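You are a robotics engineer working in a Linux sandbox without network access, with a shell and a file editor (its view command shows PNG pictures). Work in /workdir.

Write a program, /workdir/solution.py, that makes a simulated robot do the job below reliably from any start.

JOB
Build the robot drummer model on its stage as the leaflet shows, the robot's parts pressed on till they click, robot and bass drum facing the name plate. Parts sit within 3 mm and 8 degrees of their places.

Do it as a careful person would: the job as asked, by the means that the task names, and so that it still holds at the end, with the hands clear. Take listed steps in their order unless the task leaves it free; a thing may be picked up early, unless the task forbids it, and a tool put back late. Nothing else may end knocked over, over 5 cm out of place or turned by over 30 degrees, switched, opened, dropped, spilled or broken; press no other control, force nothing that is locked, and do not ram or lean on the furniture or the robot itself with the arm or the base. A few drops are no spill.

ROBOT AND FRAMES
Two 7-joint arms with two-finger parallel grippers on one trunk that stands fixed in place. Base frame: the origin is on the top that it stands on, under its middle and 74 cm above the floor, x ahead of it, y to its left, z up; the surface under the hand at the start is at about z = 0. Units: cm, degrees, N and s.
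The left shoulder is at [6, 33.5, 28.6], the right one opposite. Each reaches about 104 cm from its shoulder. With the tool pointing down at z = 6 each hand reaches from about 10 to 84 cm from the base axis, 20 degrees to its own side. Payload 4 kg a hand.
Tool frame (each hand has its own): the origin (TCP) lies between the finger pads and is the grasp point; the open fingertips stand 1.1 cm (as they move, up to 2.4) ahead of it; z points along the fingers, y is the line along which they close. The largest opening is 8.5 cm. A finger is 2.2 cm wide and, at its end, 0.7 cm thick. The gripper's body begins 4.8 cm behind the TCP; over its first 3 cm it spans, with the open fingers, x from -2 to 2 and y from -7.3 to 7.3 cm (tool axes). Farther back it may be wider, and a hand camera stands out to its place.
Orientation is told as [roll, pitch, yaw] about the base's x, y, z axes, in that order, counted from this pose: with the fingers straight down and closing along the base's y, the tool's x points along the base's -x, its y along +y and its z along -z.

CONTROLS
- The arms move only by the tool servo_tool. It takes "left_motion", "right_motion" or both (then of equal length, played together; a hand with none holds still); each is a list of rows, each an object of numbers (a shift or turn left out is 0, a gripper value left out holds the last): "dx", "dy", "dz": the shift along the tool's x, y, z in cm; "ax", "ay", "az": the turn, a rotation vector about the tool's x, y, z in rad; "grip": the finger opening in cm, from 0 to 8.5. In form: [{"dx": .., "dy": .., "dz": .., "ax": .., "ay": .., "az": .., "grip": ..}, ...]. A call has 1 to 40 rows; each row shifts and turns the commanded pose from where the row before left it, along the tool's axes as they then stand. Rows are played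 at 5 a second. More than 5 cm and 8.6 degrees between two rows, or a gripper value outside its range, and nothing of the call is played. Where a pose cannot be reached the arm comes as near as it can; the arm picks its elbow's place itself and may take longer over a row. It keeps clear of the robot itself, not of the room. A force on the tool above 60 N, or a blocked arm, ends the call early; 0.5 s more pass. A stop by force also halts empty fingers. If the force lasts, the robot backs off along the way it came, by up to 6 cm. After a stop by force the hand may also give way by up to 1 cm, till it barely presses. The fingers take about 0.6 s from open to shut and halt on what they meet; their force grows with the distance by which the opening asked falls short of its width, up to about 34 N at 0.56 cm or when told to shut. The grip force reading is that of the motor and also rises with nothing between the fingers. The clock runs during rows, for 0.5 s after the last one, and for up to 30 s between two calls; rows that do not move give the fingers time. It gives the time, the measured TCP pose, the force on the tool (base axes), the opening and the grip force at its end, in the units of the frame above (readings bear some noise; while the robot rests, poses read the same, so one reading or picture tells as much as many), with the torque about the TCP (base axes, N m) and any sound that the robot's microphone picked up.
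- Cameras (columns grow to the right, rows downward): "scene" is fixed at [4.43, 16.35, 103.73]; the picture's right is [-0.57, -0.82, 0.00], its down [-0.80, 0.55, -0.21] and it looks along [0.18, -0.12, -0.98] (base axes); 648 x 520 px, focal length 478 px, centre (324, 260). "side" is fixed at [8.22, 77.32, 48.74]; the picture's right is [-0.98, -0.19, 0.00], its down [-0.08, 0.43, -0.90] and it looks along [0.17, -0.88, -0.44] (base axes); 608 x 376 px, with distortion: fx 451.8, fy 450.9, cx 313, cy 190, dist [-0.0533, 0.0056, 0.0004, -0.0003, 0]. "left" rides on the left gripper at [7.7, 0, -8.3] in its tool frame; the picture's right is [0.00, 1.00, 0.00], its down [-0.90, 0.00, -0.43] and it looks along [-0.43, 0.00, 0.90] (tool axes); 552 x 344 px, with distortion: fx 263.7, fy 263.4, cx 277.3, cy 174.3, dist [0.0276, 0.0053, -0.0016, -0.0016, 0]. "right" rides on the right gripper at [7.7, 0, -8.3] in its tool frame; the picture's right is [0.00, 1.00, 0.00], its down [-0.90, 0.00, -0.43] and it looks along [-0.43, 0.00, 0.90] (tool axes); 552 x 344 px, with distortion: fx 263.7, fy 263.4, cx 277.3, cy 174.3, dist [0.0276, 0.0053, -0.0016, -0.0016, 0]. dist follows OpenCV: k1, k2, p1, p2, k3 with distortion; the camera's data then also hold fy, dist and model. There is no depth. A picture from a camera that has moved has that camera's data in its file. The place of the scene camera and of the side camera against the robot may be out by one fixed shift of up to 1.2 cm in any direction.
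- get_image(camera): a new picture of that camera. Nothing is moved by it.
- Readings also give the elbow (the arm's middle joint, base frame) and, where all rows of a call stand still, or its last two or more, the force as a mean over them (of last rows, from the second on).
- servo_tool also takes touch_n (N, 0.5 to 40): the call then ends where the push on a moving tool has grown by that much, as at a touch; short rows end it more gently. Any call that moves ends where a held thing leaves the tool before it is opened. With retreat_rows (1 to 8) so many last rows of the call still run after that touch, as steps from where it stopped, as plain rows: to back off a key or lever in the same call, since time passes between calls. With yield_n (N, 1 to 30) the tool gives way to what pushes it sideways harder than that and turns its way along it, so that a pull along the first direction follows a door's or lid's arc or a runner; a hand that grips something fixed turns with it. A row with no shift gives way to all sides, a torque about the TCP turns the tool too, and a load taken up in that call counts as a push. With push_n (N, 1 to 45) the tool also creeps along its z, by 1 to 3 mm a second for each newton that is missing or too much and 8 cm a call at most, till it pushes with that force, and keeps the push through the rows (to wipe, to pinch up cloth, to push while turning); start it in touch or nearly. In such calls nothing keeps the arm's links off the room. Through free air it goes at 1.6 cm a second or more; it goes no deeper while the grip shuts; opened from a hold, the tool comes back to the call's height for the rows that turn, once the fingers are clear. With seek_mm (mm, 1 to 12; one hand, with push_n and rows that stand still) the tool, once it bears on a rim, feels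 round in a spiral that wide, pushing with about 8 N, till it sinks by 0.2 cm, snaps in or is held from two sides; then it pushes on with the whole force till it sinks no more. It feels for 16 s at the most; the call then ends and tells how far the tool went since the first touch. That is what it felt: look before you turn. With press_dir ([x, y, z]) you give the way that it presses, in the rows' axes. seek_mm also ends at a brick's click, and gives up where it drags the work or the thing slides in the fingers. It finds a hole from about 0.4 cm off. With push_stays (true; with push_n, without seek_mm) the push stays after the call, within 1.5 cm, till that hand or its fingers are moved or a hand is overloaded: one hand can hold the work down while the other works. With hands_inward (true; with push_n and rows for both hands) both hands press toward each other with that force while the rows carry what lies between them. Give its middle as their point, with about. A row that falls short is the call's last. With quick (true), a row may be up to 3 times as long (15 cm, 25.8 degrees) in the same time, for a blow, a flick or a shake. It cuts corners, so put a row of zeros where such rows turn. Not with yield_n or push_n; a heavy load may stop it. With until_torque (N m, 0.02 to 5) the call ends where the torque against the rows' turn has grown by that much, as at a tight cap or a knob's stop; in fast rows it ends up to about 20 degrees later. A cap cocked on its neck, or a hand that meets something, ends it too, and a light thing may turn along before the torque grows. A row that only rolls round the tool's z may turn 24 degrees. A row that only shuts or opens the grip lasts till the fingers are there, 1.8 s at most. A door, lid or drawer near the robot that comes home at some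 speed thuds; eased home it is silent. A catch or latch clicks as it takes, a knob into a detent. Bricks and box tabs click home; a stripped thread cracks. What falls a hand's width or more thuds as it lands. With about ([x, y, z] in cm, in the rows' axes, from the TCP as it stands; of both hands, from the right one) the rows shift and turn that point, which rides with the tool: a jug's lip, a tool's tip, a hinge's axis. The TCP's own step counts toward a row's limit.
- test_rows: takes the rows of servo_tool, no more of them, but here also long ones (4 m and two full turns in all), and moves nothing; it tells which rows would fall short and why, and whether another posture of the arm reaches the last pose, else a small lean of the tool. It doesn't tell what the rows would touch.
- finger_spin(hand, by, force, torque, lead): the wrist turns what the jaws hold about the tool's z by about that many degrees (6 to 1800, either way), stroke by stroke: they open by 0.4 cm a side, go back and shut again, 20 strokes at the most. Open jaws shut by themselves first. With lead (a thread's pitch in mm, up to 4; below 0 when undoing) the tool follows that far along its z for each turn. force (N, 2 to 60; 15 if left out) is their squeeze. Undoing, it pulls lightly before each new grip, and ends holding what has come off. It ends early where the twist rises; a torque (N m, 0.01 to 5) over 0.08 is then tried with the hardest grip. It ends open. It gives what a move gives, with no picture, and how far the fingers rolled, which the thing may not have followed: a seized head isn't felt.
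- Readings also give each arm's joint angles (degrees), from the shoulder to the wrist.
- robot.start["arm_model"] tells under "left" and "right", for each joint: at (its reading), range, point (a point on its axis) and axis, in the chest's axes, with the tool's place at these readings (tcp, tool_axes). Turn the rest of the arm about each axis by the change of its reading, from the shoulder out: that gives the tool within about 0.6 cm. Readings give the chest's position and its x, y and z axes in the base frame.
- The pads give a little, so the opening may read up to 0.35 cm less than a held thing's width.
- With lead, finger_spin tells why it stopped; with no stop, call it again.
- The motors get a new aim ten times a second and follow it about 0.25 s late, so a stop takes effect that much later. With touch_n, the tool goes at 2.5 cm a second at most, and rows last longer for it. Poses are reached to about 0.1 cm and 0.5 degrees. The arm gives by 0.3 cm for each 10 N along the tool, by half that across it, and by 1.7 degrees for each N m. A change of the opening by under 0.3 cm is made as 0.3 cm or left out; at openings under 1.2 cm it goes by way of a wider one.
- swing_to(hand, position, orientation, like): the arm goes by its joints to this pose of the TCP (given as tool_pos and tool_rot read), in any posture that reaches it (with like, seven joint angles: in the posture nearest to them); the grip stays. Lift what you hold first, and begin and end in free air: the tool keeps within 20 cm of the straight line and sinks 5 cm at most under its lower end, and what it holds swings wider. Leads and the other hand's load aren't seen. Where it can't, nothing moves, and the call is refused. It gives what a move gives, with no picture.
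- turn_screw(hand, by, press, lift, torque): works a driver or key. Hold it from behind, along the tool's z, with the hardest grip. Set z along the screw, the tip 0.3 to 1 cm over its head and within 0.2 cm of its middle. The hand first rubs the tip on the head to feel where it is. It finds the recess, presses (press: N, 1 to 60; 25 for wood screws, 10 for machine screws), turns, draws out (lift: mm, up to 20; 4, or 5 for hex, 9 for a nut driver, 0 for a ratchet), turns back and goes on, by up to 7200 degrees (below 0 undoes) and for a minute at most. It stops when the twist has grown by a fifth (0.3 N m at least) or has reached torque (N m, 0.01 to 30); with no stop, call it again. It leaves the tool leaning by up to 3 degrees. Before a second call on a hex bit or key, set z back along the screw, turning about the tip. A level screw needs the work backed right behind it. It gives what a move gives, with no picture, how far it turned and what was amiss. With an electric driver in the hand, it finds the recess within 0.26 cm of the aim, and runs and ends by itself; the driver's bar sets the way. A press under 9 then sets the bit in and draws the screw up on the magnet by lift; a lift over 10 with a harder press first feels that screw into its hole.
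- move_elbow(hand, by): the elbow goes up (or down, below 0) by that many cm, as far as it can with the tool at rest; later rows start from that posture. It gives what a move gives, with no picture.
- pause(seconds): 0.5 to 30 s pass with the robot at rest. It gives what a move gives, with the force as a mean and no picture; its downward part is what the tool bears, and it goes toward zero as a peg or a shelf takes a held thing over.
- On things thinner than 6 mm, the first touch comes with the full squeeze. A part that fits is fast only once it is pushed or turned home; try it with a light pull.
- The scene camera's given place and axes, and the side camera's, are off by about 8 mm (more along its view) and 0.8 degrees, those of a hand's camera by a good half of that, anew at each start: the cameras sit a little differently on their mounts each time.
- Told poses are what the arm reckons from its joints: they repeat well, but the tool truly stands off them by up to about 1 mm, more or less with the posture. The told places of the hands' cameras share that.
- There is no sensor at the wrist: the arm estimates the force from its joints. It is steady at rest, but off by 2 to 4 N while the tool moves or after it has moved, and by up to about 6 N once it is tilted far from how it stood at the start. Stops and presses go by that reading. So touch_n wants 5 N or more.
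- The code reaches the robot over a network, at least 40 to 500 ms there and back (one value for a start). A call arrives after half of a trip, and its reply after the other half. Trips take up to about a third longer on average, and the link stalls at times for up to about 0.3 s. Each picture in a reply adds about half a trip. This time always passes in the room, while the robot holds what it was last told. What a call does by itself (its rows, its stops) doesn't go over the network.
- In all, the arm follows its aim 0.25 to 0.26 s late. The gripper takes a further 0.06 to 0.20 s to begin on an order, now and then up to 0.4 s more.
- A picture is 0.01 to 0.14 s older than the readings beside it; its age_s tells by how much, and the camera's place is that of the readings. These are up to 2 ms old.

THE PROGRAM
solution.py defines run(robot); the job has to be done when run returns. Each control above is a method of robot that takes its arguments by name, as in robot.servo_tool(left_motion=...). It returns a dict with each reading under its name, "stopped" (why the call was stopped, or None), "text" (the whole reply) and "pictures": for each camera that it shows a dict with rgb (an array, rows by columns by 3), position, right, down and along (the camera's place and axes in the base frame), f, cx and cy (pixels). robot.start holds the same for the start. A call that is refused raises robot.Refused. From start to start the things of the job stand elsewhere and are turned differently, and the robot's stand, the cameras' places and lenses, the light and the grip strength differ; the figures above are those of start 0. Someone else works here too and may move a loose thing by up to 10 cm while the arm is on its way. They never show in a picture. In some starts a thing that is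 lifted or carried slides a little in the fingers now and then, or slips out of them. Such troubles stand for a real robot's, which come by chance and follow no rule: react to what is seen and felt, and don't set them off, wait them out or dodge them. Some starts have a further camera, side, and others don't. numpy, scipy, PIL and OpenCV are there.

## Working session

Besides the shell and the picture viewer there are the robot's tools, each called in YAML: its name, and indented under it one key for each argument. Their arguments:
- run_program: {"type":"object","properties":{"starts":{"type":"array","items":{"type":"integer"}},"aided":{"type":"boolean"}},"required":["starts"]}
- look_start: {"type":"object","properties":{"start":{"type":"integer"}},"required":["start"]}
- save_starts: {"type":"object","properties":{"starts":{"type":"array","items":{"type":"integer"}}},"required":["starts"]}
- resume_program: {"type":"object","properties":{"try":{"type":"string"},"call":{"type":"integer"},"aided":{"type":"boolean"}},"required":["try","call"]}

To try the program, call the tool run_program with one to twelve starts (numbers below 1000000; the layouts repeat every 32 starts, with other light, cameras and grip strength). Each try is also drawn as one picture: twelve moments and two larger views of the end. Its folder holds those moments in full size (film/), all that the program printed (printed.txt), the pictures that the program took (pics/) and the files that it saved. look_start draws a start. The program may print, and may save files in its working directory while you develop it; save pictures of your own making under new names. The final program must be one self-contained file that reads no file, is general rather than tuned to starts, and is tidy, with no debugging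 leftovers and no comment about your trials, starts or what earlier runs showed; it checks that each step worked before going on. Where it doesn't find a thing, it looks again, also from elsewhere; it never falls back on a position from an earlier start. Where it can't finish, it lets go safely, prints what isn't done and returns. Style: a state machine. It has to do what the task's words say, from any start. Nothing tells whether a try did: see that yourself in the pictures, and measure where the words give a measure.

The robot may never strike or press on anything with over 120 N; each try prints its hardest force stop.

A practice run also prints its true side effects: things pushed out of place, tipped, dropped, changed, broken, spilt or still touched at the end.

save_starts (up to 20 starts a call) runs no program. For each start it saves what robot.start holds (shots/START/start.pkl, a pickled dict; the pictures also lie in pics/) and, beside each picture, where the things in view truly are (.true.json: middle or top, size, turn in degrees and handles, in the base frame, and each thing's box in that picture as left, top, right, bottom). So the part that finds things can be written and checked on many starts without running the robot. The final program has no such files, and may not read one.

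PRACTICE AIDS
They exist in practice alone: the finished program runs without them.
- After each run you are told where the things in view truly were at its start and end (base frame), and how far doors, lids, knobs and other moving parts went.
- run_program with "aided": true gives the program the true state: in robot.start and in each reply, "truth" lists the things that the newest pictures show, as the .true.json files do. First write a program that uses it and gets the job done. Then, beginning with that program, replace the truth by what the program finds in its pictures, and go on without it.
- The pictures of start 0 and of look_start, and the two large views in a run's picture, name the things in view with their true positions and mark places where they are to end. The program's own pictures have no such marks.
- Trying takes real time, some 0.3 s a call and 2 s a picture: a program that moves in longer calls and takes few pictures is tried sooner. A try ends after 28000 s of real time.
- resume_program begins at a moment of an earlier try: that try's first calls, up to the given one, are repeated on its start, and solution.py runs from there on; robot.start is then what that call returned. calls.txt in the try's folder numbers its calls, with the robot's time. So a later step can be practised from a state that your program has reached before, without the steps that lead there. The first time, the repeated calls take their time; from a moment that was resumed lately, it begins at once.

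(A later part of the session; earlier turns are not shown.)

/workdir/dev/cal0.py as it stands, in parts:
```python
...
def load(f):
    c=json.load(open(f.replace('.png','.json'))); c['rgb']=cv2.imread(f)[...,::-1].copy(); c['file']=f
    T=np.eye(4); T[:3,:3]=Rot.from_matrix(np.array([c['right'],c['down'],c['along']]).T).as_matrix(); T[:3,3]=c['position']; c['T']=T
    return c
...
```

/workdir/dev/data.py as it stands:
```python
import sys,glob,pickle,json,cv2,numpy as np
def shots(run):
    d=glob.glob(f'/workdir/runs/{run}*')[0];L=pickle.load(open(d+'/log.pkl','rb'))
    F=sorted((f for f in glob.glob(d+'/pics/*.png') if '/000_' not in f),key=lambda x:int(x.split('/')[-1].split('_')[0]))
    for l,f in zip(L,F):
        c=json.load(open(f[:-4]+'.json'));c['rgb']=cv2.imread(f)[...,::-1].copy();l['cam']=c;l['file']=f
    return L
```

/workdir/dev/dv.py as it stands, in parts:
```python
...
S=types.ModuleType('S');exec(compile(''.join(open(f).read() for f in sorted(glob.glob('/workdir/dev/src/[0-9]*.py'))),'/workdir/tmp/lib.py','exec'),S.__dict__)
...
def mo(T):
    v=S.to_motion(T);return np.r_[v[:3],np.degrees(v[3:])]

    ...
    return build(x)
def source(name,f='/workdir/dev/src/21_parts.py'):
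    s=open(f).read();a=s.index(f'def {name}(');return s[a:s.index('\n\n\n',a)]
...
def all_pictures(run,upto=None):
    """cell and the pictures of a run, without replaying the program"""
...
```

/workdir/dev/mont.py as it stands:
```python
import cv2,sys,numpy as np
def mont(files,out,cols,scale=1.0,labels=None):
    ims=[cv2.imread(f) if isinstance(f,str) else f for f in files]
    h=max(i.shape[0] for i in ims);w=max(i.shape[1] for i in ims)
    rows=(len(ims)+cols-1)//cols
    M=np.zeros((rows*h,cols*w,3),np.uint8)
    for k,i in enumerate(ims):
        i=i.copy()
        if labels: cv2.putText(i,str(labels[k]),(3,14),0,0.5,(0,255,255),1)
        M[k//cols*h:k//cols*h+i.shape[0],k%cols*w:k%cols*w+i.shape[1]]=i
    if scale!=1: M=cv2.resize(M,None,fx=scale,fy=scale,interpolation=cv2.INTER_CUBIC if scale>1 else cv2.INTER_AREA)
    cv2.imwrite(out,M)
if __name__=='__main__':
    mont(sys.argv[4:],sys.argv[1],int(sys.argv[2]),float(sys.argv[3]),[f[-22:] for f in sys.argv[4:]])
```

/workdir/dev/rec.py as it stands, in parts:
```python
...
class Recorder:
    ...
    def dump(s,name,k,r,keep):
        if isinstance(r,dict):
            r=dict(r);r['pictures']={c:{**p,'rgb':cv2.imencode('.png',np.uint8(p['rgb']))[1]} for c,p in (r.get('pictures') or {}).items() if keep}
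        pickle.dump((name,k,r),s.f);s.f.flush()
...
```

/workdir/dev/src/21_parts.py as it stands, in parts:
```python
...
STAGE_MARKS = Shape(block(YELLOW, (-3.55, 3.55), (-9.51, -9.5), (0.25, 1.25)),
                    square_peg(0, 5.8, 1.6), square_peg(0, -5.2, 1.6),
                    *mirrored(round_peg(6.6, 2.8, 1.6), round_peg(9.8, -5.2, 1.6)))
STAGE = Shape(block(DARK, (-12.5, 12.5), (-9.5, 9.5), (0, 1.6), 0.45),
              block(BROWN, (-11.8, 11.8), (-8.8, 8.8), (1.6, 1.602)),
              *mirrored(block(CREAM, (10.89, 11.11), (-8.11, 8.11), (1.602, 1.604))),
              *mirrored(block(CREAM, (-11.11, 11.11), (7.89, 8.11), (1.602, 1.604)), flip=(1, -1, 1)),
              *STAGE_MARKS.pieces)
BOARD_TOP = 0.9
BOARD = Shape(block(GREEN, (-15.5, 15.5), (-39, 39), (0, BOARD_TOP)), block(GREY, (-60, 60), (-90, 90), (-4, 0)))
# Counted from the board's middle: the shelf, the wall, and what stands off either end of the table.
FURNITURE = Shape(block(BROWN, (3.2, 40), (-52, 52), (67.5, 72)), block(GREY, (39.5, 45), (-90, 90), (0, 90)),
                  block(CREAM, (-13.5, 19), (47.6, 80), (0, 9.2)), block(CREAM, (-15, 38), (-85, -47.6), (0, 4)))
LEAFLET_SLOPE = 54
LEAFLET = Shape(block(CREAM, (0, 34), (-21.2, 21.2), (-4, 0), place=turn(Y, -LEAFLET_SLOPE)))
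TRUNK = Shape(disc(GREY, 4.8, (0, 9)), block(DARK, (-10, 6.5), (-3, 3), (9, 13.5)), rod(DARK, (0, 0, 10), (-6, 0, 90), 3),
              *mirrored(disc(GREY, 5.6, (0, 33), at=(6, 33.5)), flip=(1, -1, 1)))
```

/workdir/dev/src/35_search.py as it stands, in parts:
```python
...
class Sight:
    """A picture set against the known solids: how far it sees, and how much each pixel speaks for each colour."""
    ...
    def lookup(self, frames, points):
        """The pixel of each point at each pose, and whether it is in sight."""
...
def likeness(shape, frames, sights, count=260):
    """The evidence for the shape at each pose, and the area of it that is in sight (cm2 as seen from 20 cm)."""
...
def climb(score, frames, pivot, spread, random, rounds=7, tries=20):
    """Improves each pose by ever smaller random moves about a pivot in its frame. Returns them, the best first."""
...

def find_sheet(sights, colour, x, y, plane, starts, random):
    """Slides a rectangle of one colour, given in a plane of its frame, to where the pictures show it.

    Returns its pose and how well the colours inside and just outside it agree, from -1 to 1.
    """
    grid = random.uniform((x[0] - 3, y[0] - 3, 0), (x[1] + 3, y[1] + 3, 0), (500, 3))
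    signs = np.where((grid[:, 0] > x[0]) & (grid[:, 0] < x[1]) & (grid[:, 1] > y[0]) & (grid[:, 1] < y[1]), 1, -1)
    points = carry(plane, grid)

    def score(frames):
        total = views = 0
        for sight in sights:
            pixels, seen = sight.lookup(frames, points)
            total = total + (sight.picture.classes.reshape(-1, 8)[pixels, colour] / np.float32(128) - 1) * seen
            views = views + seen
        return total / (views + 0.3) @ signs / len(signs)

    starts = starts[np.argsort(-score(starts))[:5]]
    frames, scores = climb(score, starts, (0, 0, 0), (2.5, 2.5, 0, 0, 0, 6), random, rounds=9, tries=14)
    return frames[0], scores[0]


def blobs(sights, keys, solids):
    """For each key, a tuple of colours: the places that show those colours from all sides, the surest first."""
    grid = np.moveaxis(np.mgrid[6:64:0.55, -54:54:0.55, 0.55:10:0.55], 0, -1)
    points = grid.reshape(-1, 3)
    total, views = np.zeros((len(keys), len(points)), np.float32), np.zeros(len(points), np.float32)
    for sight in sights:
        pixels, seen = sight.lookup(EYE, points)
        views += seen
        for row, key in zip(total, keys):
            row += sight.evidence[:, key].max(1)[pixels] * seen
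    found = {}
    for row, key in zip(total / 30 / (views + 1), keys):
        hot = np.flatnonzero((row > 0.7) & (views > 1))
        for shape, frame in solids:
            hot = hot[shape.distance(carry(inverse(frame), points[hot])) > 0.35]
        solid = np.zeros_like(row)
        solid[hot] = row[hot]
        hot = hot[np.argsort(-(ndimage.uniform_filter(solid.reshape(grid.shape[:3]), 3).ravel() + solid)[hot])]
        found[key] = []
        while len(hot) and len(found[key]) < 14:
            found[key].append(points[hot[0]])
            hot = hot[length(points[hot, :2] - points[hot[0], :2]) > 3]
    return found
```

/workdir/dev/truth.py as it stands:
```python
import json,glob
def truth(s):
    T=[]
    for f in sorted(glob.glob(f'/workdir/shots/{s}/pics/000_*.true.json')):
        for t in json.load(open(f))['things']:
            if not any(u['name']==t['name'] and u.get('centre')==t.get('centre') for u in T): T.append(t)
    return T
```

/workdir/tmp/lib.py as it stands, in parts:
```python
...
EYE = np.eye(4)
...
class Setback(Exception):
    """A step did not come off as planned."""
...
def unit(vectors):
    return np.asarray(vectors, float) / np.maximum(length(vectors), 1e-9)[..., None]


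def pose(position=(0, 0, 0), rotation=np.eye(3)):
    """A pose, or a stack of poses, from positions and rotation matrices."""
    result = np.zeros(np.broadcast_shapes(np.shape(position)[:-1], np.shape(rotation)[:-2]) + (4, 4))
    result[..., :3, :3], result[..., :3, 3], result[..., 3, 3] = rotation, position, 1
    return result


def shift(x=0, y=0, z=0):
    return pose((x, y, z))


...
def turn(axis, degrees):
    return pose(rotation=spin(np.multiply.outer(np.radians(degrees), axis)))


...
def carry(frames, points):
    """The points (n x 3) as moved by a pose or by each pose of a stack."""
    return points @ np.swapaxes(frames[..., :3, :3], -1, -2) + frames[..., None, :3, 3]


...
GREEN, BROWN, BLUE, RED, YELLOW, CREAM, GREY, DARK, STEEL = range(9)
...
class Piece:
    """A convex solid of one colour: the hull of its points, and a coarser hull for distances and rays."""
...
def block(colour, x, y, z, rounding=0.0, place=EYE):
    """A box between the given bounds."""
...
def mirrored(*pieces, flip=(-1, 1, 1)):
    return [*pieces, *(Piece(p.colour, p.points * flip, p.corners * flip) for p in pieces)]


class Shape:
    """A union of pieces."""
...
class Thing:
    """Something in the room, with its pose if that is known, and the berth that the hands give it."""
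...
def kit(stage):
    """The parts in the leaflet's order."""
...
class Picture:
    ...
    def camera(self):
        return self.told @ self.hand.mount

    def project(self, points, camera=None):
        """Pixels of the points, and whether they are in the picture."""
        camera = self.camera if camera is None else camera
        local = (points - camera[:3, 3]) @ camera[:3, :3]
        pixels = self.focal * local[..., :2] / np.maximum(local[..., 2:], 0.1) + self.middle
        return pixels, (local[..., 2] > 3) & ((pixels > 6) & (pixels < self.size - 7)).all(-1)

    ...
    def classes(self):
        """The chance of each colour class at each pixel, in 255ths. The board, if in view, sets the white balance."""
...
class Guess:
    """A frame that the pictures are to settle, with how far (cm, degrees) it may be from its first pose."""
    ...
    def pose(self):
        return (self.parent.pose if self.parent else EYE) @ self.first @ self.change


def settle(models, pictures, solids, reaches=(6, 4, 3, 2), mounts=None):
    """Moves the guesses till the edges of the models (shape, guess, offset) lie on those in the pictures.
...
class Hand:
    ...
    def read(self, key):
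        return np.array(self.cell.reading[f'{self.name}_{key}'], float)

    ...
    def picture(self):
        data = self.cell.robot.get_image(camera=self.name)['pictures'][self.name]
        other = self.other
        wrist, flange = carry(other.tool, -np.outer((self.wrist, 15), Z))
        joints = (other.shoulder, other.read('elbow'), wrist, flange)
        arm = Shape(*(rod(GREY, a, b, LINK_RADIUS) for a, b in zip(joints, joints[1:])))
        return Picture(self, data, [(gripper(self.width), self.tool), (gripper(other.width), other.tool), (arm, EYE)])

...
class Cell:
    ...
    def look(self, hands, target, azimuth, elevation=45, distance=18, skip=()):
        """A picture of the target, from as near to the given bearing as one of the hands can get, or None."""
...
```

```bash
cd /workdir; cat > /tmp/t.py <<'E'
from dv import *
cell,P=all_pictures('017_start14')
def tri(obs):
    A=np.zeros((3,3));b=np.zeros(3)
    for i,uv in obs:
        p=P[i];c=p.camera;d=S.unit(c[:3,:3]@np.r_[(np.array(uv)-p.middle)/p.focal,1]);M=np.eye(3)-np.outer(d,d);A+=M;b+=M@c[:3,3]
    x=np.linalg.solve(A,b)
    return x,[P[i].project(x[None])[0][0]-uv for i,uv in obs]
for o in ([(2,(269,176)),(3,(315,183))],[(2,(134,185)),(3,(215,168)),(8,(247,214))],[(4,(28,231)),(6,(278,173)),(7,(251,200))],[(4,(225,159)),(6,(352,62)),(7,(289,99))]): print(tri(o))
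for p in P: print(p.hand.name,p.camera[:3,3],p.camera[:3,2])
import pickle
for n in range(32):
    s=pickle.load(open(f'shots/{n}/start.pkl','rb'));print(n,s['left_elbow'],s['right_elbow'],s['left_tool_pos'],s['right_tool_pos'],s['left_tool_rot'],np.array(s['left_joint angles'])[2],np.array(s['right_joint angles'])[2], 'side' in s['pictures'])
E
dev/py /tmp/t.py
```

```text
(array([39.98, 51.09, 69.9 ]), [array([0.09, 0.74]), array([ 0.06, -0.62])])
(array([75.44, 46.94, 67.64]), [array([0.94, 0.26]), array([-0.66, -1.15]), array([-0.85,  0.98])])
(array([ 39.07, -51.33,  67.4 ]), [array([0.5 , 0.47]), array([-0.99, -0.2 ]), array([ 0.64, -0.06])])
(array([ 73.8 , -50.38,  66.66]), [array([-0.03,  0.04]), array([0.06, 0.26]), array([-0.12, -0.21])])
right [ 16.81 -25.26  26.28] [ 0.47 -0.17 -0.86]
left [16.85 25.24 26.22] [ 0.47  0.17 -0.87]
right [ 38.21 -17.06  38.99] [-0.01  0.91  0.41]
right [ 33.52 -32.02  32.5 ] [0.21 0.89 0.39]
right [ 31.62 -17.86  36.43] [ 0.79 -0.36  0.5 ]
right [ 16.73 -25.12  26.31] [ 0.47 -0.17 -0.87]
left [45.44 15.42 39.97] [-0.09 -0.92  0.38]
left [52.47 31.94 45.37] [-0.03 -0.95  0.31]
left [27.33 16.8  44.69] [0.82 0.54 0.19]
left [16.82 25.13 26.22] [ 0.47  0.17 -0.87]
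0 [18.78, 33.59, 68.7] [29.51, -34.2, 63.5] [43.17, 15.97, 28.53] [52.31, -14.85, 22.77] [0.0, 0.0, 0.0] -32.6 -38.5 True
1 [19.11, 44.98, 66.69] [19.51, -35.71, 68.4] [40.23, 22.35, 30.3] [42.96, -16.25, 29.27] [-0.1, -0.1, 0.0] -81.0 -44.5 True
2 [23.31, 37.1, 66.69] [29.0, -44.29, 62.0] [48.76, 23.97, 22.81] [43.04, -16.18, 29.69] [0.1, 0.0, -0.1] -33.4 -85.1 True
3 [29.72, 47.6, 60.13] [23.31, -30.0, 66.8] [54.89, 28.83, 26.81] [45.01, -9.44, 26.11] [0.0, -0.1, 0.0] -68.2 -28.9 True
4 [22.21, 23.2, 66.21] [25.2, -26.02, 65.4] [49.97, 35.63, 27.28] [45.72, -5.09, 22.85] [0.0, 0.0, 0.0] 56.2 -20.8 True
5 [17.88, 33.7, 68.9] [23.2, -43.5, 65.5] [42.62, 17.31, 27.36] [48.05, -25.5, 27.53] [0.0, 0.0, 0.0] -30.4 -60.7 True
6 [17.59, 34.49, 68.99] [26.3, -39.58, 64.9] [42.42, 17.72, 28.49] [50.32, -20.59, 26.63] [0.0, 0.0, 0.0] -34.7 -51.2 True
7 [23.1, 37.1, 66.8] [11.1, -33.51, 70.4] [48.66, 24.21, 22.85] [34.8, -14.23, 31.76] [0.0, 0.0, 0.0] -33.2 -34.9 True
8 [28.51, 37.79, 63.8] [8.31, -33.49, 70.59] [51.17, 18.32, 22.81] [33.67, -16.73, 31.33] [-0.1, -0.1, 0.0] -46.2 -28.4 True
9 [26.48, 33.1, 65.29] [16.79, -32.3, 69.19] [51.38, 17.8, 22.79] [42.3, -18.02, 26.61] [0.0, 0.0, 0.0] -26.9 -19.9 True
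10 [25.49, 39.69, 65.31] [26.61, -43.02, 63.89] [49.34, 22.8, 22.82] [49.38, -22.8, 25.03] [0.0, 0.1, 0.0] -46.1 -60.3 True
11 [17.32, 0.2, 52.4] [30.51, -45.7, 60.41] [42.46, 17.44, 29.03] [42.87, -16.77, 27.41] [0.0, 0.0, -0.2] 112.9 -87.7 True
12 [21.11, 37.7, 67.59] [25.99, -43.1, 64.19] [47.84, 25.79, 25.04] [49.25, -23.1, 26.27] [0.0, 0.0, 0.0] -34.4 -61.2 True
13 [21.1, 37.2, 67.59] [11.4, -33.51, 70.3] [47.3, 26.71, 22.78] [34.86, -14.14, 31.49] [0.0, 0.0, 0.0] -29.8 -35.4 True
14 [23.0, 37.21, 66.89] [28.91, -36.81, 63.7] [48.53, 24.44, 22.78] [51.47, -17.3, 22.8] [0.0, 0.0, 0.0] -33.2 -44.4 True
15 [20.99, 47.72, 65.09] [22.89, -30.59, 66.99] [45.75, 29.34, 28.07] [44.89, -9.97, 27.06] [0.0, 0.0, -0.1] -73.1 -30.3 True
16 [22.51, 37.11, 67.09] [20.1, -36.42, 68.08] [49.04, 23.51, 26.13] [42.77, -16.95, 27.07] [-0.3, 0.1, -0.1] -35.0 -46.7 True
17 [32.0, 46.2, 58.89] [20.52, -34.8, 68.01] [53.92, 23.77, 24.98] [43.23, -15.73, 26.5] [0.0, -0.1, 0.0] -70.9 -40.0 True
18 [18.29, 33.71, 68.8] [18.79, -36.6, 68.49] [42.64, 17.24, 26.67] [42.28, -18.02, 27.96] [0.0, 0.0, 0.1] -31.1 -46.5 True
19 [22.8, 37.5, 66.91] [25.99, -40.29, 64.91] [48.99, 23.45, 25.55] [49.84, -21.75, 24.91] [-0.1, 0.0, 0.0] -36.9 -51.1 True
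20 [17.6, 25.79, 68.4] [20.41, -46.0, 65.9] [44.02, 13.26, 25.87] [40.21, -22.43, 28.4] [0.0, 0.0, 0.0] 9.1 -82.1 True
21 [23.3, 29.8, 66.79] [4.6, -34.42, 70.59] [45.11, 9.12, 26.44] [32.07, -19.8, 35.12] [-0.1, -0.1, -0.1] -28.5 2.7 True
22 [27.5, 45.5, 62.5] [27.72, -39.1, 64.12] [53.65, 29.13, 25.3] [50.77, -19.32, 25.0] [0.0, -0.1, 0.1] -57.9 -50.7 True
23 [24.82, 42.3, 65.08] [28.6, -38.3, 63.69] [42.69, 16.94, 29.69] [51.04, -18.61, 22.8] [0.0, 0.1, 0.0] -74.7 -47.8 True
24 [26.8, 27.4, 64.72] [23.2, -23.39, 65.8] [52.67, 41.66, 22.87] [45.78, -3.82, 25.31] [-0.1, -0.1, -0.1] 43.6 -8.6 True
25 [26.88, 46.29, 62.6] [24.68, -29.1, 66.09] [48.26, 24.94, 22.8] [45.16, -8.65, 22.8] [-0.1, 0.0, 0.0] -67.5 -27.5 True
26 [21.19, 47.09, 65.18] [14.81, -30.31, 69.62] [46.13, 28.89, 28.32] [36.6, -8.99, 30.8] [-0.1, 0.1, 0.2] -71.5 -21.7 True
27 [23.49, 46.41, 64.39] [12.7, -32.2, 70.1] [46.67, 27.87, 22.82] [35.68, -12.01, 31.63] [0.0, -0.1, 0.0] -64.6 -27.5 True
28 [24.2, 44.02, 64.88] [22.49, -32.99, 67.3] [47.61, 26.18, 22.8] [44.16, -12.72, 26.1] [0.0, 0.0, 0.0] -58.1 -36.8 True
29 [26.19, 36.4, 65.39] [21.99, -32.79, 67.5] [50.41, 20.21, 22.74] [44.28, -12.51, 27.55] [-0.1, 0.1, 0.1] -36.6 -35.9 True
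30 [15.59, 33.91, 69.49] [23.11, -30.8, 67.0] [41.55, 19.69, 27.8] [44.69, -10.65, 25.25] [0.0, 0.0, -0.1] -27.6 -30.3 True
31 [16.41, 35.1, 69.3] [6.72, -33.3, 70.71] [41.86, 19.02, 29.24] [33.27, -17.49, 33.85] [0.0, 0.0, 0.0] -37.3 -5.6 True
```

```bash
cd /workdir; python3 - <<'E'
import re
p='dev/src/21_parts.py';s=open(p).read()
a=s.index("# Counted from the board's middle");b=s.index("LEAFLET_SLOPE = 54")
s=s[:a]+'''# Counted from the board's middle: the wall, what stands off either end of the table, and the rack above it.
FURNITURE = Shape(block(GREY, (39.5, 45), (-90, 90), (0, 90)),
                  block(CREAM, (-13.5, 19), (47.6, 80), (0, 9.2)), block(CREAM, (-15, 38), (-85, -47.6), (0, 4)))
RACK = Shape(Piece(BROWN, block(BROWN, (4.8, 40), (-55, 55), (66.8, 100), 0.1).points))
'''+s[b:]
open(p,'w').write(s)
p='dev/src/35_search.py';s=open(p).read()
s=s.replace("np.mgrid[6:64:0.55, -54:54:0.55, 0.55:10:0.55]","np.mgrid[-5:64:0.6, -54:54:0.6, 0.5:10:0.6]")
open(p,'w').write(s)
E
cat > dev/src/50_scene.py <<'E'
# ---------------------------------------------------------------------------------------------- scene

CUBE_TURNS = pose(rotation=Rotation.create_group('O').as_matrix())


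def on_table(xs, ys, z, headings):
    places = np.array(list(itertools.product(xs, ys, [z])), float)
    return (pose(places)[:, None] @ turn(Z, np.array(headings))).reshape(-1, 4, 4)


class Scene:
    """Finds the stage, the parts and the room's fittings, and keeps their poses up to date."""

    def __init__(self, cell):
        self.cell, self.random = cell, cell.random
        self.stage = Thing('stage', STAGE)
        self.parts = kit(self.stage)
        self.board = Thing('board', BOARD, berth=0)
        self.leaflet = Thing('leaflet', LEAFLET, berth=0.4)
        self.furniture = Thing('furniture', FURNITURE, berth=0.5)
        self.rack = Thing('rack', RACK, shift(29), berth=2.4)
        self.trunk = Thing('trunk', TRUNK, EYE, berth=0.5)
        unseen = Shape(block(GREY, (0, 70), (-70, 70), (0, 12.5)), block(GREY, (0, 34), (-36, 36), (-9, 0), place=shift(46) @ turn(Y, -54)))
        self.unseen = Thing('what has not been seen yet', unseen, EYE)
        cell.things += [self.board, self.unseen, self.stage, self.leaflet, self.furniture, self.rack, self.trunk, *self.parts]

    def solids(self, skip=()):
        """The shapes and poses of what may hide a part."""
        return self.cell.solids([self.board, self.furniture, self.rack, self.unseen, *skip])

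    def sights(self, pictures, skip=()):
        return [Sight(picture, self.solids(skip)) for picture in pictures]

    def tour(self):
        """Pictures of the whole table from all sides, each hand taking its own half."""
        pictures = []
        for hand in self.cell.hands[::-1]:
            for x, y, azimuth, elevation, distance in ((35, 2, 180, 55, 29), (35, 2, 90, 45, 32), (32, 30, 170, 60, 28),
                                                       (30, 30, 80, 62, 29), (19, 27, 0, 58, 29), (38, 31, -80, 55, 29),
                                                       (18, 6, 10, 58, 29), (35, 0, -60, 70, 27), (45, 15, 150, 62, 28)):
                target = np.array([x, hand.side * y, 2])
                pictures.append(self.cell.look([hand], target, hand.side * azimuth, elevation, distance, [self.unseen]))
        return [picture for picture in pictures if picture]

    def find_room(self, pictures):
        """Finds the stage, calibrates the cameras on it, and then finds the board and the leaflet."""
        sights = self.sights(pictures, [self.stage, self.leaflet])
        starts = on_table(range(20, 50, 3), range(-20, 20, 3), BOARD_TOP, range(0, 180, 22))
        stage, agreement = find_sheet(sights, BROWN, (-11.8, 11.8), (-8.8, 8.8), shift(z=1.6), starts, self.random)
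        print('stage', agreement)
        stages = climb(lambda frames: likeness(STAGE_MARKS, frames, sights)[0], stage @ turn(Z, [0, 180]),
                       (0, 0, 0), (0.3, 0.3, 0, 0, 0, 0), self.random, rounds=3)
        print(stages[1])
        guess = Guess(stages[0][0], (1, 1, 0.01), (0.02, 0.02, 3))
        mounts = {hand: Guess(EYE, 0.6, 0.6) for hand in self.cell.hands}
        found, counts = settle([(STAGE, guess, EYE)], pictures, [], (14, 10, 7, 5, 3, 2, 2), mounts)
        print('found', (found * counts).sum() / counts.sum())
        self.stage.pose = guess.pose
        for hand, mount in mounts.items():
            hand.mount = hand.mount @ mount.pose
        sights = self.sights(pictures, [self.leaflet])
        starts = on_table(range(24, 44, 2), range(-12, 12, 2), 0, [0])
        self.board.pose, agreement = find_sheet(sights, GREEN, (-15.5, 15.5), (-39, 39), shift(z=BOARD_TOP), starts, self.random)
        print('board', agreement)
        starts = self.board.pose @ on_table(range(14, 24), range(-12, 13, 2), 0, [0])
        self.leaflet.pose, agreement = find_sheet(sights, CREAM, (0, 12), (-21.2, 21.2), turn(Y, -LEAFLET_SLOPE), starts, self.random)
        print('leaflet', agreement)
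        self.furniture.pose = self.rack.pose = self.board.pose
        self.unseen.pose = None
E
cat > /tmp/t.py <<'E'
from dv import *
for n in (0,1,3,4,6,7,15,21,23,25,27):
    cell,P=all_pictures(f'015_start{n}');sc=S.Scene(cell);t0=time.time();print('---',n,len(P))
    sc.find_room(P)
    print('t',time.time()-t0,mo(sc.stage.pose),mo(sc.board.pose),mo(sc.leaflet.pose))
    print([(t['name'][:8],t['centre'],t['yaw']) for t in truth(n) if any(k in t['name'] for k in ('stage','board','leaflet'))])
E
dev/py /tmp/t.py; dev/py -c "
from dv import *
print(truth(0))"
```

```text
--- 0 18
stage 0.6266636488638153
[-12.99 -24.16]
found 0.6778840562287829
board 0.6105668920930957
leaflet 0.15484999076418415
t 3.2609708309173584 [ 37.34  -2.52   0.9    0.01  -0.01 -90.  ] [34.33 -2.72  0.    0.    0.    0.  ] [54.49  2.37  0.    0.    0.   -2.49]
[('model st', [37.3, -2.5, 2.2], -90.0), ('drummer ', [63.4, -4.2, 13.3], -91.0)]
--- 1 18
stage 0.6790369277977645
[-11.15 -24.74]
found 0.8228507703044722
board 0.6319106200500226
leaflet 0.152876451070842
t 2.9236135482788086 [ 37.3   -2.5    0.9    0.01  -0.01 -90.02] [34.36 -2.53  0.    0.    0.   -0.17] [52.96  1.79  0.    0.    0.    2.21]
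[('model st', [37.3, -2.5, 2.2], -90.0), ('drummer ', [62.1, -4.4, 13.3], -87.0)]
--- 3 18
stage 0.7037818387699356
[-17.74 -34.58]
found 0.7809928953891588
board 0.6231729214943792
leaflet 0.2068630828576838
t 3.061476707458496 [39.06  2.89  0.9  -0.   -0.   96.37] [34.12  2.44  0.    0.    0.    0.48] [53.13 -0.22  0.    0.    0.   -0.39]
[('model st', [39.1, 2.9, 2.2], 96.0), ('drummer ', [62.3, 0.4, 13.3], -91.0)]
--- 4 18
stage 0.6850161051285312
[-11.41 -24.34]
found 0.8499303556893114
board 0.6267444093521621
leaflet 0.12839584498023698
t 3.2939682006835938 [ 37.29   2.44   0.9   -0.01  -0.01 -90.09] [34.27  2.28  0.    0.    0.    0.82] [61.65  1.49  0.    0.    0.    3.87]
[('model st', [37.3, 2.5, 2.2], -90.0), ('drummer ', [61.0, 4.7, 13.3], -90.0)]
--- 6 18
stage 0.6729565603004201
[-22.97 -31.36]
found 0.7001668159362829
board 0.6392051334863025
leaflet 0.16861864609500943
t 3.0921435356140137 [39.49 -3.74  0.9  -0.   -0.   89.78] [34.33 -2.51  0.    0.    0.    0.42] [54.43 -3.25  0.    0.    0.   -0.31]
[('model st', [39.5, -3.7, 2.2], 90.0), ('drummer ', [63.6, -3.2, 13.3], -90.0)]
--- 7 18
stage 0.6716349453840857
[-14.22 -28.28]
found 0.8182291975058071
board 0.6356852434099036
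leaflet 0.12564204055112296
t 3.1537654399871826 [ 37.26  -2.53   0.9    0.01  -0.01 -90.14] [34.18 -2.93  0.    0.    0.    0.08] [54.01 -2.76  0.    0.    0.   -1.17]
[('model st', [37.3, -2.5, 2.2], -90.0), ('drummer ', [63.2, -2.5, 13.3], -90.0)]
--- 15 18
stage 0.6546011649425553
[-20.93 -27.07]
found 0.8204145634144919
board 0.6383309527091731
leaflet 0.17300165175538534
t 3.126044511795044 [ 37.28  -2.49   0.9    0.    -0.   -89.87] [34.29 -2.81  0.    0.    0.    0.38] [54.79  2.68  0.    0.    0.   -7.76]
[('model st', [37.3, -2.5, 2.2], -90.0), ('drummer ', [62.6, -5.3, 13.3], -93.0)]
--- 21 18
stage 0.6310018252091286
[-24.94 -30.05]
found 0.8052151439240046
board 0.619291869935965
leaflet 0.13213416777696357
t 3.109330177307129 [ 37.4   -7.52   0.9    0.    -0.02 -89.98] [34.46 -7.41  0.    0.    0.   -0.21] [54.35 -1.35  0.    0.    0.    0.7 ]
[('model st', [37.3, -7.5, 2.2], -90.0), ('drummer ', [63.5, -0.2, 13.3], -89.0)]
--- 23 18
stage 0.7089961581899739
[-16.35 -26.32]
found 0.8451742976676679
board 0.6644008410778884
leaflet 0.16200964817160218
t 3.1766927242279053 [ 37.28  -2.56   0.9   -0.    -0.   -90.05] [34.24 -2.67  0.    0.    0.    0.32] [54.17 -1.57  0.    0.    0.   -1.66]
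[('model st', [37.3, -2.5, 2.2], -90.0), ('drummer ', [63.2, -2.5, 13.3], -90.0)]
--- 25 18
stage 0.698078228010963
[-14.98 -23.38]
found 0.8341716099084556
board 0.6215372664390504
leaflet 0.1741011151851751
t 3.102924108505249 [ 37.27   2.45   0.9   -0.01  -0.   -90.1 ] [34.32  2.27  0.    0.    0.    0.56] [54.17  1.81  0.    0.    0.   -0.96]
[('model st', [37.3, 2.5, 2.2], -90.0), ('drummer ', [63.2, 2.5, 13.3], -90.0)]
--- 27 18
stage 0.6619833170956281
[-17.11 -25.02]
found 0.8352249894608912
board 0.6085015895364966
leaflet 0.13257870359204976
t 3.0588226318359375 [ 37.31  -2.42   0.9    0.02   0.01 -89.79] [34.37 -2.79  0.    0.    0.    0.46] [54.36 -2.63  0.    0.    0.    0.52]
[('model st', [37.3, -2.5, 2.2], -90.0), ('green pr', [34.3, -2.5, 0.5], -90.0)]
[{'name': 'model stage', 'centre': [37.3, -2.5, 2.2], 'size': [25.0, 19.0, 2.5], 'yaw': -90.0, 'tilt': 0, 'foot_top_z': [0.9, 3.4], 'box': [-12, -8, 237, 138]}, {'name': 'model bass drum', 'centre': [42.8, 17.5, 5.3], 'size': [6.6, 4.0, 8.7], 'yaw': -90.0, 'tilt': 0, 'foot_top_z': [0.9, 9.6], 'box': [264, 94, 324, 137]}, {'name': 'small model tom', 'centre': [12.6, 13.4, 1.4], 'size': [3.0, 3.0, 2.7], 'yaw': -132.0, 'tilt': 0, 'foot_top_z': [0.0, 2.7]}, {'name': 'large model tom', 'centre': [20.7, 31.2, 2.7], 'size': [4.0, 4.0, 3.5], 'yaw': 92.0, 'tilt': 0, 'foot_top_z': [0.9, 4.4]}, {'name': 'model floor tom', 'centre': [43.3, 30.0, 3.5], 'size': [4.6, 4.6, 5.2], 'yaw': -90.0, 'tilt': 0, 'foot_top_z': [0.9, 6.1], 'box': [368, 95, 419, 140]}, {'name': 'model snare drum', 'centre': [22.8, 4.4, 3.4], 'size': [4.4, 4.4, 4.9], 'yaw': 53.0, 'tilt': 0, 'foot_top_z': [0.9, 5.8]}, {'name': 'model cymbal stand', 'centre': [33.8, 13.3, 6.3], 'size': [2.8, 2.8, 10.8], 'yaw': -145.0, 'tilt': 0, 'foot_top_z': [0.9, 11.7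], 'box': [242, 16, 269, 44]}, {'name': 'large model cymbal', 'centre': [14.0, 21.6, 0.8], 'size': [5.8, 5.5, 1.6], 'yaw': -173.0, 'tilt': 0, 'foot_top_z': [0.0, 1.6]}, {'name': 'model cymbal stand', 'centre': [45.3, -19.5, 6.3], 'size': [2.8, 2.8, 10.8], 'yaw': -90.0, 'tilt': 0, 'foot_top_z': [0.9, 11.7], 'box': [-8, 112, 30, 135]}, {'name': 'small model cymbal', 'centre': [14.8, -8.3, 0.8], 'size': [4.2, 4.0, 1.6], 'yaw': -178.0, 'tilt': 0, 'foot_top_z': [0.0, 1.6]}, {'name': 'seated robot legs', 'centre': [43.3, -35.5, 3.7], 'size': [3.7, 6.3, 5.5], 'yaw': -90.0, 'tilt': 0, 'foot_top_z': [0.9, 6.4]}, {'name': 'robot torso', 'centre': [43.8, -27.0, 3.6], 'size': [7.8, 2.8, 5.3], 'yaw': -90.0, 'tilt': 0, 'foot_top_z': [0.9, 6.2]}, {'name': 'robot arm', 'centre': [14.2, -23.6, 0.6], 'size': [1.5, 6.7, 2.9], 'yaw': 169.0, 'tilt': 90, 'foot_top_z': [-0.3, 1.6]}, {'name': 'robot arm', 'centre': [24.1, -32.3, 1.5], 'size': [1.5, 6.7, 2.9], 'yaw': -119.0, 'tilt': 90, 'foot_top_z': [0.6, 2.5]}, {'name': 'robot head', 'centre': [27.4, -43.3, 1.6], 'size': [3.8, 2.6, 2.5], 'yaw': -170.0, 'tilt': 21, 'foot_top_z': [0.0, 3.3]}, {'name': 'drummer leaflet', 'centre': [63.4, -4.2, 13.3], 'size': [42.0, 19.3, 26.5], 'yaw': -91.0, 'tilt': 0, 'foot_top_z': [0.0, 26.5], 'box': [-12, 174, 286, 355]}]
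```

```bash
cd /workdir; cat >> dev/dv.py <<'E'
CLS=np.array([(60,140,60),(60,100,150),(255,120,0),(0,0,255),(0,230,255),(220,255,255),(150,150,150),(30,30,30)],np.uint8)
def classmap(p): return CLS[p.classes.argmax(-1)]
E
cat > /tmp/t.py <<'E'
from dv import *
ims=[]
for n,ks in ((4,(0,8)),(15,(8,17)),(21,(9,17))):
    cell,P=all_pictures(f'015_start{n}')
    for p in P: p.classes
    for k in ks: ims+=[P[k].rgb[...,::-1].copy(),classmap(P[k])]
mont([cv2.resize(i,None,fx=.8,fy=.8) for i in ims],'tmp/a.png',4)
E
dev/py /tmp/t.py
```

```text
(no output)
```

View /workdir/tmp/a.png

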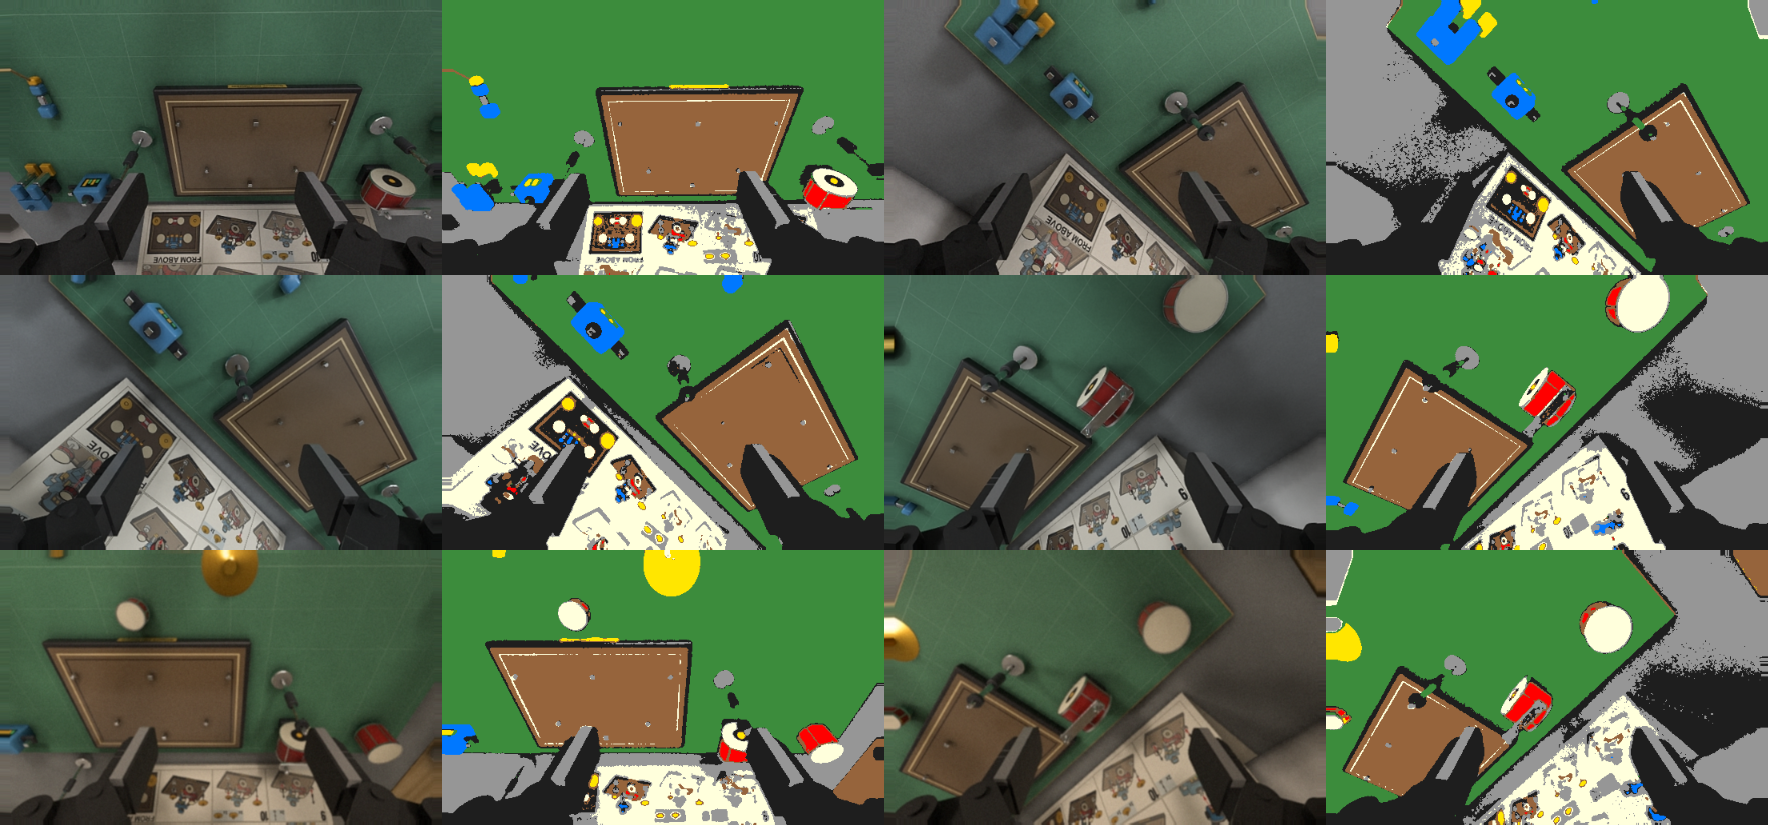

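```bash
cd /workdir; python3 - <<'E'
p='dev/src/35_search.py';s=open(p).read()
s=s.replace("def find_sheet(sights, colour, x, y, plane, starts, random):","def find_sheet(sights, colours, x, y, plane, starts, random):")
s=s.replace("Slides a rectangle of one colour,","Slides a rectangle of these colours,")
s=s.replace("grid = random.uniform((x[0] - 3, y[0] - 3, 0), (x[1] + 3, y[1] + 3, 0), (500, 3))","grid = random.uniform((x[0] - 3, y[0] - 3, 0), (x[1] + 3, y[1] + 3, 0), (700, 3))")
s=s.replace('''    points = carry(plane, grid)

    def score(frames):
        total = views = 0
        for sight in sights:
            pixels, seen = sight.lookup(frames, points)
            total = total + (sight.picture.classes.reshape(-1, 8)[pixels, colour] / np.float32(128) - 1) * seen
''','''    points = carry(plane, grid)
    shares = [sight.picture.classes[..., colours].sum(-1, dtype=np.int16).ravel() for sight in sights]

    def score(frames):
        total = views = 0
        for sight, share in zip(sights, shares):
            pixels, seen = sight.lookup(frames, points)
            total = total + (share[pixels] / np.float32(128) - 1) * seen
''')
open(p,'w').write(s)
p='dev/src/50_scene.py';s=open(p).read()
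a=s.index("    def find_room")
s=s[:a]+'''    def find_room(self, pictures):
        """Finds the stage, calibrates the cameras on it, and then finds the board and the leaflet."""
        sights = self.sights(pictures, [self.stage, self.leaflet])
        mounts = {hand: Guess(EYE, 0.6, 0.6) for hand in self.cell.hands}
        self.find_stage(sights, mounts)
        sights = self.sights(pictures, [self.leaflet])
        starts = on_table(range(24, 44, 2), range(-12, 12, 2), 0, [0])
        board, agreement = find_sheet(sights, [GREEN], (-15.5, 15.5), (-39, 39), shift(z=BOARD_TOP), starts, self.random)
        if agreement < 0.3:
            raise Setback('the board is not to be seen')
        self.board.pose = self.furniture.pose = self.rack.pose = board
        starts = board @ on_table(range(15, 23), range(-12, 13, 2), 0, [0])
        self.leaflet.pose, agreement = find_sheet(sights, [CREAM, BROWN, BLUE, RED, YELLOW], (0, 20), (-21.2, 21.2),
                                                  turn(Y, -LEAFLET_SLOPE), starts, self.random)
        print('leaflet', agreement)
        self.unseen.pose = None

    def find_stage(self, sights, mounts=None):
        """Finds the stage anywhere on the board, and tells its front by the name plate and the pegs."""
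        pictures = [sight.picture for sight in sights]
        starts = on_table(range(20, 50, 3), range(-20, 20, 3), BOARD_TOP, range(0, 180, 22))
        rough, _ = find_sheet(sights, [BROWN], (-11.8, 11.8), (-8.8, 8.8), shift(z=1.6), starts, self.random)
        guess = Guess(rough, (1, 1, 0.01), (0.02, 0.02, 3))
        found, counts = settle([(STAGE_FLOOR, guess, EYE)], pictures, [], (14, 10, 7, 5, 3), mounts)
        if (found * counts).sum() < 0.35 * counts.sum() + 100:
            raise Setback('the stage is not to be seen')
        ways = [Guess(frame, (0.1, 0.1, 0.01), (0.02, 0.02, 0.3)) for frame in guess.pose @ turn(Z, [0, 180])]
        marks = [np.prod(settle([(STAGE_MARKS, way, EYE)], pictures, [(STAGE_FLOOR, guess.pose)], (2,), mounts), 0).sum()
                 for way in ways]
        print('marks', marks, (found * counts).sum() / counts.sum())
        guess = Guess(ways[np.argmax(marks)].first, (1, 1, 0.01), (0.02, 0.02, 3))
        settle([(STAGE, guess, EYE)], pictures, [], (3, 2, 2), mounts)
        self.stage.pose = guess.pose
        for hand, mount in (mounts or {}).items():
            hand.mount = hand.mount @ mount.pose
'''
open(p,'w').write(s)
p='dev/src/21_parts.py';s=open(p).read()
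s=s.replace("STAGE = Shape(block(DARK, (-12.5, 12.5), (-9.5, 9.5), (0, 1.6), 0.45),\n              block(BROWN, (-11.8, 11.8), (-8.8, 8.8), (1.6, 1.602)),\n              *mirrored(block(CREAM, (10.89, 11.11), (-8.11, 8.11), (1.602, 1.604))),\n              *mirrored(block(CREAM, (-11.11, 11.11), (7.89, 8.11), (1.602, 1.604)), flip=(1, -1, 1)),\n              *STAGE_MARKS.pieces)",
"""STAGE_FLOOR = Shape(block(DARK, (-12.5, 12.5), (-9.5, 9.5), (0, 1.6), 0.45),
                    block(BROWN, (-11.8, 11.8), (-8.8, 8.8), (1.6, 1.602)),
                    *mirrored(block(CREAM, (10.89, 11.11), (-8.11, 8.11), (1.602, 1.604))),
                    *mirrored(block(CREAM, (-11.11, 11.11), (7.89, 8.11), (1.602, 1.604)), flip=(1, -1, 1)))
STAGE = Shape(*STAGE_FLOOR.pieces, *STAGE_MARKS.pieces)""")
open(p,'w').write(s)
E
cat > /tmp/t.py <<'E'
from dv import *
out={}
for n in (0,1,3,4,6,7,15,21,23,25,27):
    cell,P=all_pictures(f'015_start{n}');sc=S.Scene(cell);t0=time.time();print('---',n,len(P))
    sc.find_room(P)
    lf=sc.leaflet.pose@S.shift(9.3)
    print('t %.1f'%(time.time()-t0),mo(sc.stage.pose)[[0,1,5]],mo(lf)[[0,1,5]],[(t['centre'][:2],t['yaw']) for t in truth(n) if any(k in t['name'] for k in ('stage','leaflet'))])
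    out[n]=(sc.stage.pose,sc.board.pose,sc.leaflet.pose,[h.mount for h in cell.hands])
pickle.dump(out,open('tmp/rooms.pkl','wb'))
E
dev/py /tmp/t.py
```

```text
--- 0 18
marks [np.float64(32.88993556092262), np.float64(330.3180926666778)] 0.6800795598978004
leaflet 0.24568293681651215
t 3.3 [ 37.34  -2.52 -90.  ] [63.23 -3.94 -3.49] [([37.3, -2.5], -90.0), ([63.4, -4.2], -91.0)]
--- 1 18
marks [np.float64(38.62549383085038), np.float64(405.5699448748204)] 0.8270742435282968
leaflet 0.23702469507303253
t 3.1 [ 37.31  -2.5  -90.02] [62.25 -4.17  1.3 ] [([37.3, -2.5], -90.0), ([62.1, -4.4], -87.0)]
--- 3 18
marks [np.float64(215.07171978545722), np.float64(90.28939505005033)] 0.7888630034792751
leaflet 0.30113497843658776
t 3.2 [39.06  2.89 96.37] [62.47  0.01 -1.75] [([39.1, 2.9], 96.0), ([62.3, 0.4], -91.0)]
--- 4 18
marks [np.float64(39.51446920087794), np.float64(383.48595093443953)] 0.8580119213621595
leaflet 0.20767572645276927
t 3.3 [ 37.29   2.43 -90.09] [61.17  4.6  -2.05] [([37.3, 2.5], -90.0), ([61.0, 4.7], -90.0)]
--- 6 18
marks [np.float64(186.86027340596038), np.float64(88.2654519224842)] 0.7069066814167154
leaflet 0.25924608853971537
t 3.2 [39.49 -3.74 89.78] [63.64 -3.1  -0.39] [([39.5, -3.7], 90.0), ([63.6, -3.2], -90.0)]
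--- 7 18
marks [np.float64(31.183521119450948), np.float64(356.5168695105788)] 0.8215200339287132
leaflet 0.2336197734093838
t 3.3 [ 37.27  -2.53 -90.14] [63.47 -2.22 -2.39] [([37.3, -2.5], -90.0), ([63.2, -2.5], -90.0)]
--- 15 18
marks [np.float64(33.74685439564296), np.float64(370.61033352230993)] 0.8260885344397888
leaflet 0.2691675320005477
t 3.2 [ 37.28  -2.49 -89.87] [62.48 -5.56 -2.77] [([37.3, -2.5], -90.0), ([62.6, -5.3], -93.0)]
--- 21 18
marks [np.float64(38.969429093718055), np.float64(276.29110889556773)] 0.8173705193537286
leaflet 0.23450724646637883
t 3.2 [ 37.4   -7.52 -89.98] [63.58 -0.46 -0.36] [([37.3, -7.5], -90.0), ([63.5, -0.2], -89.0)]
--- 23 18
marks [np.float64(42.99971016492702), np.float64(391.6281096144494)] 0.8532812119796044
leaflet 0.26929022053434487
t 3.4 [ 37.28  -2.56 -90.05] [63.43 -2.32 -1.65] [([37.3, -2.5], -90.0), ([63.2, -2.5], -90.0)]
--- 25 18
marks [np.float64(40.90038174239611), np.float64(399.01656082396846)] 0.8378753483354554
leaflet 0.2627838208523433
t 3.4 [ 37.27   2.45 -90.1 ] [63.06  2.52 -1.3 ] [([37.3, 2.5], -90.0), ([63.2, 2.5], -90.0)]
--- 27 18
marks [np.float64(32.21896330832723), np.float64(236.10827231941406)] 0.8397778505626923
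leaflet 0.2195837681728958
t 3.2 [ 37.31  -2.42 -89.8 ] [62.75 -2.59 -1.69] [([37.3, -2.5], -90.0)]
```

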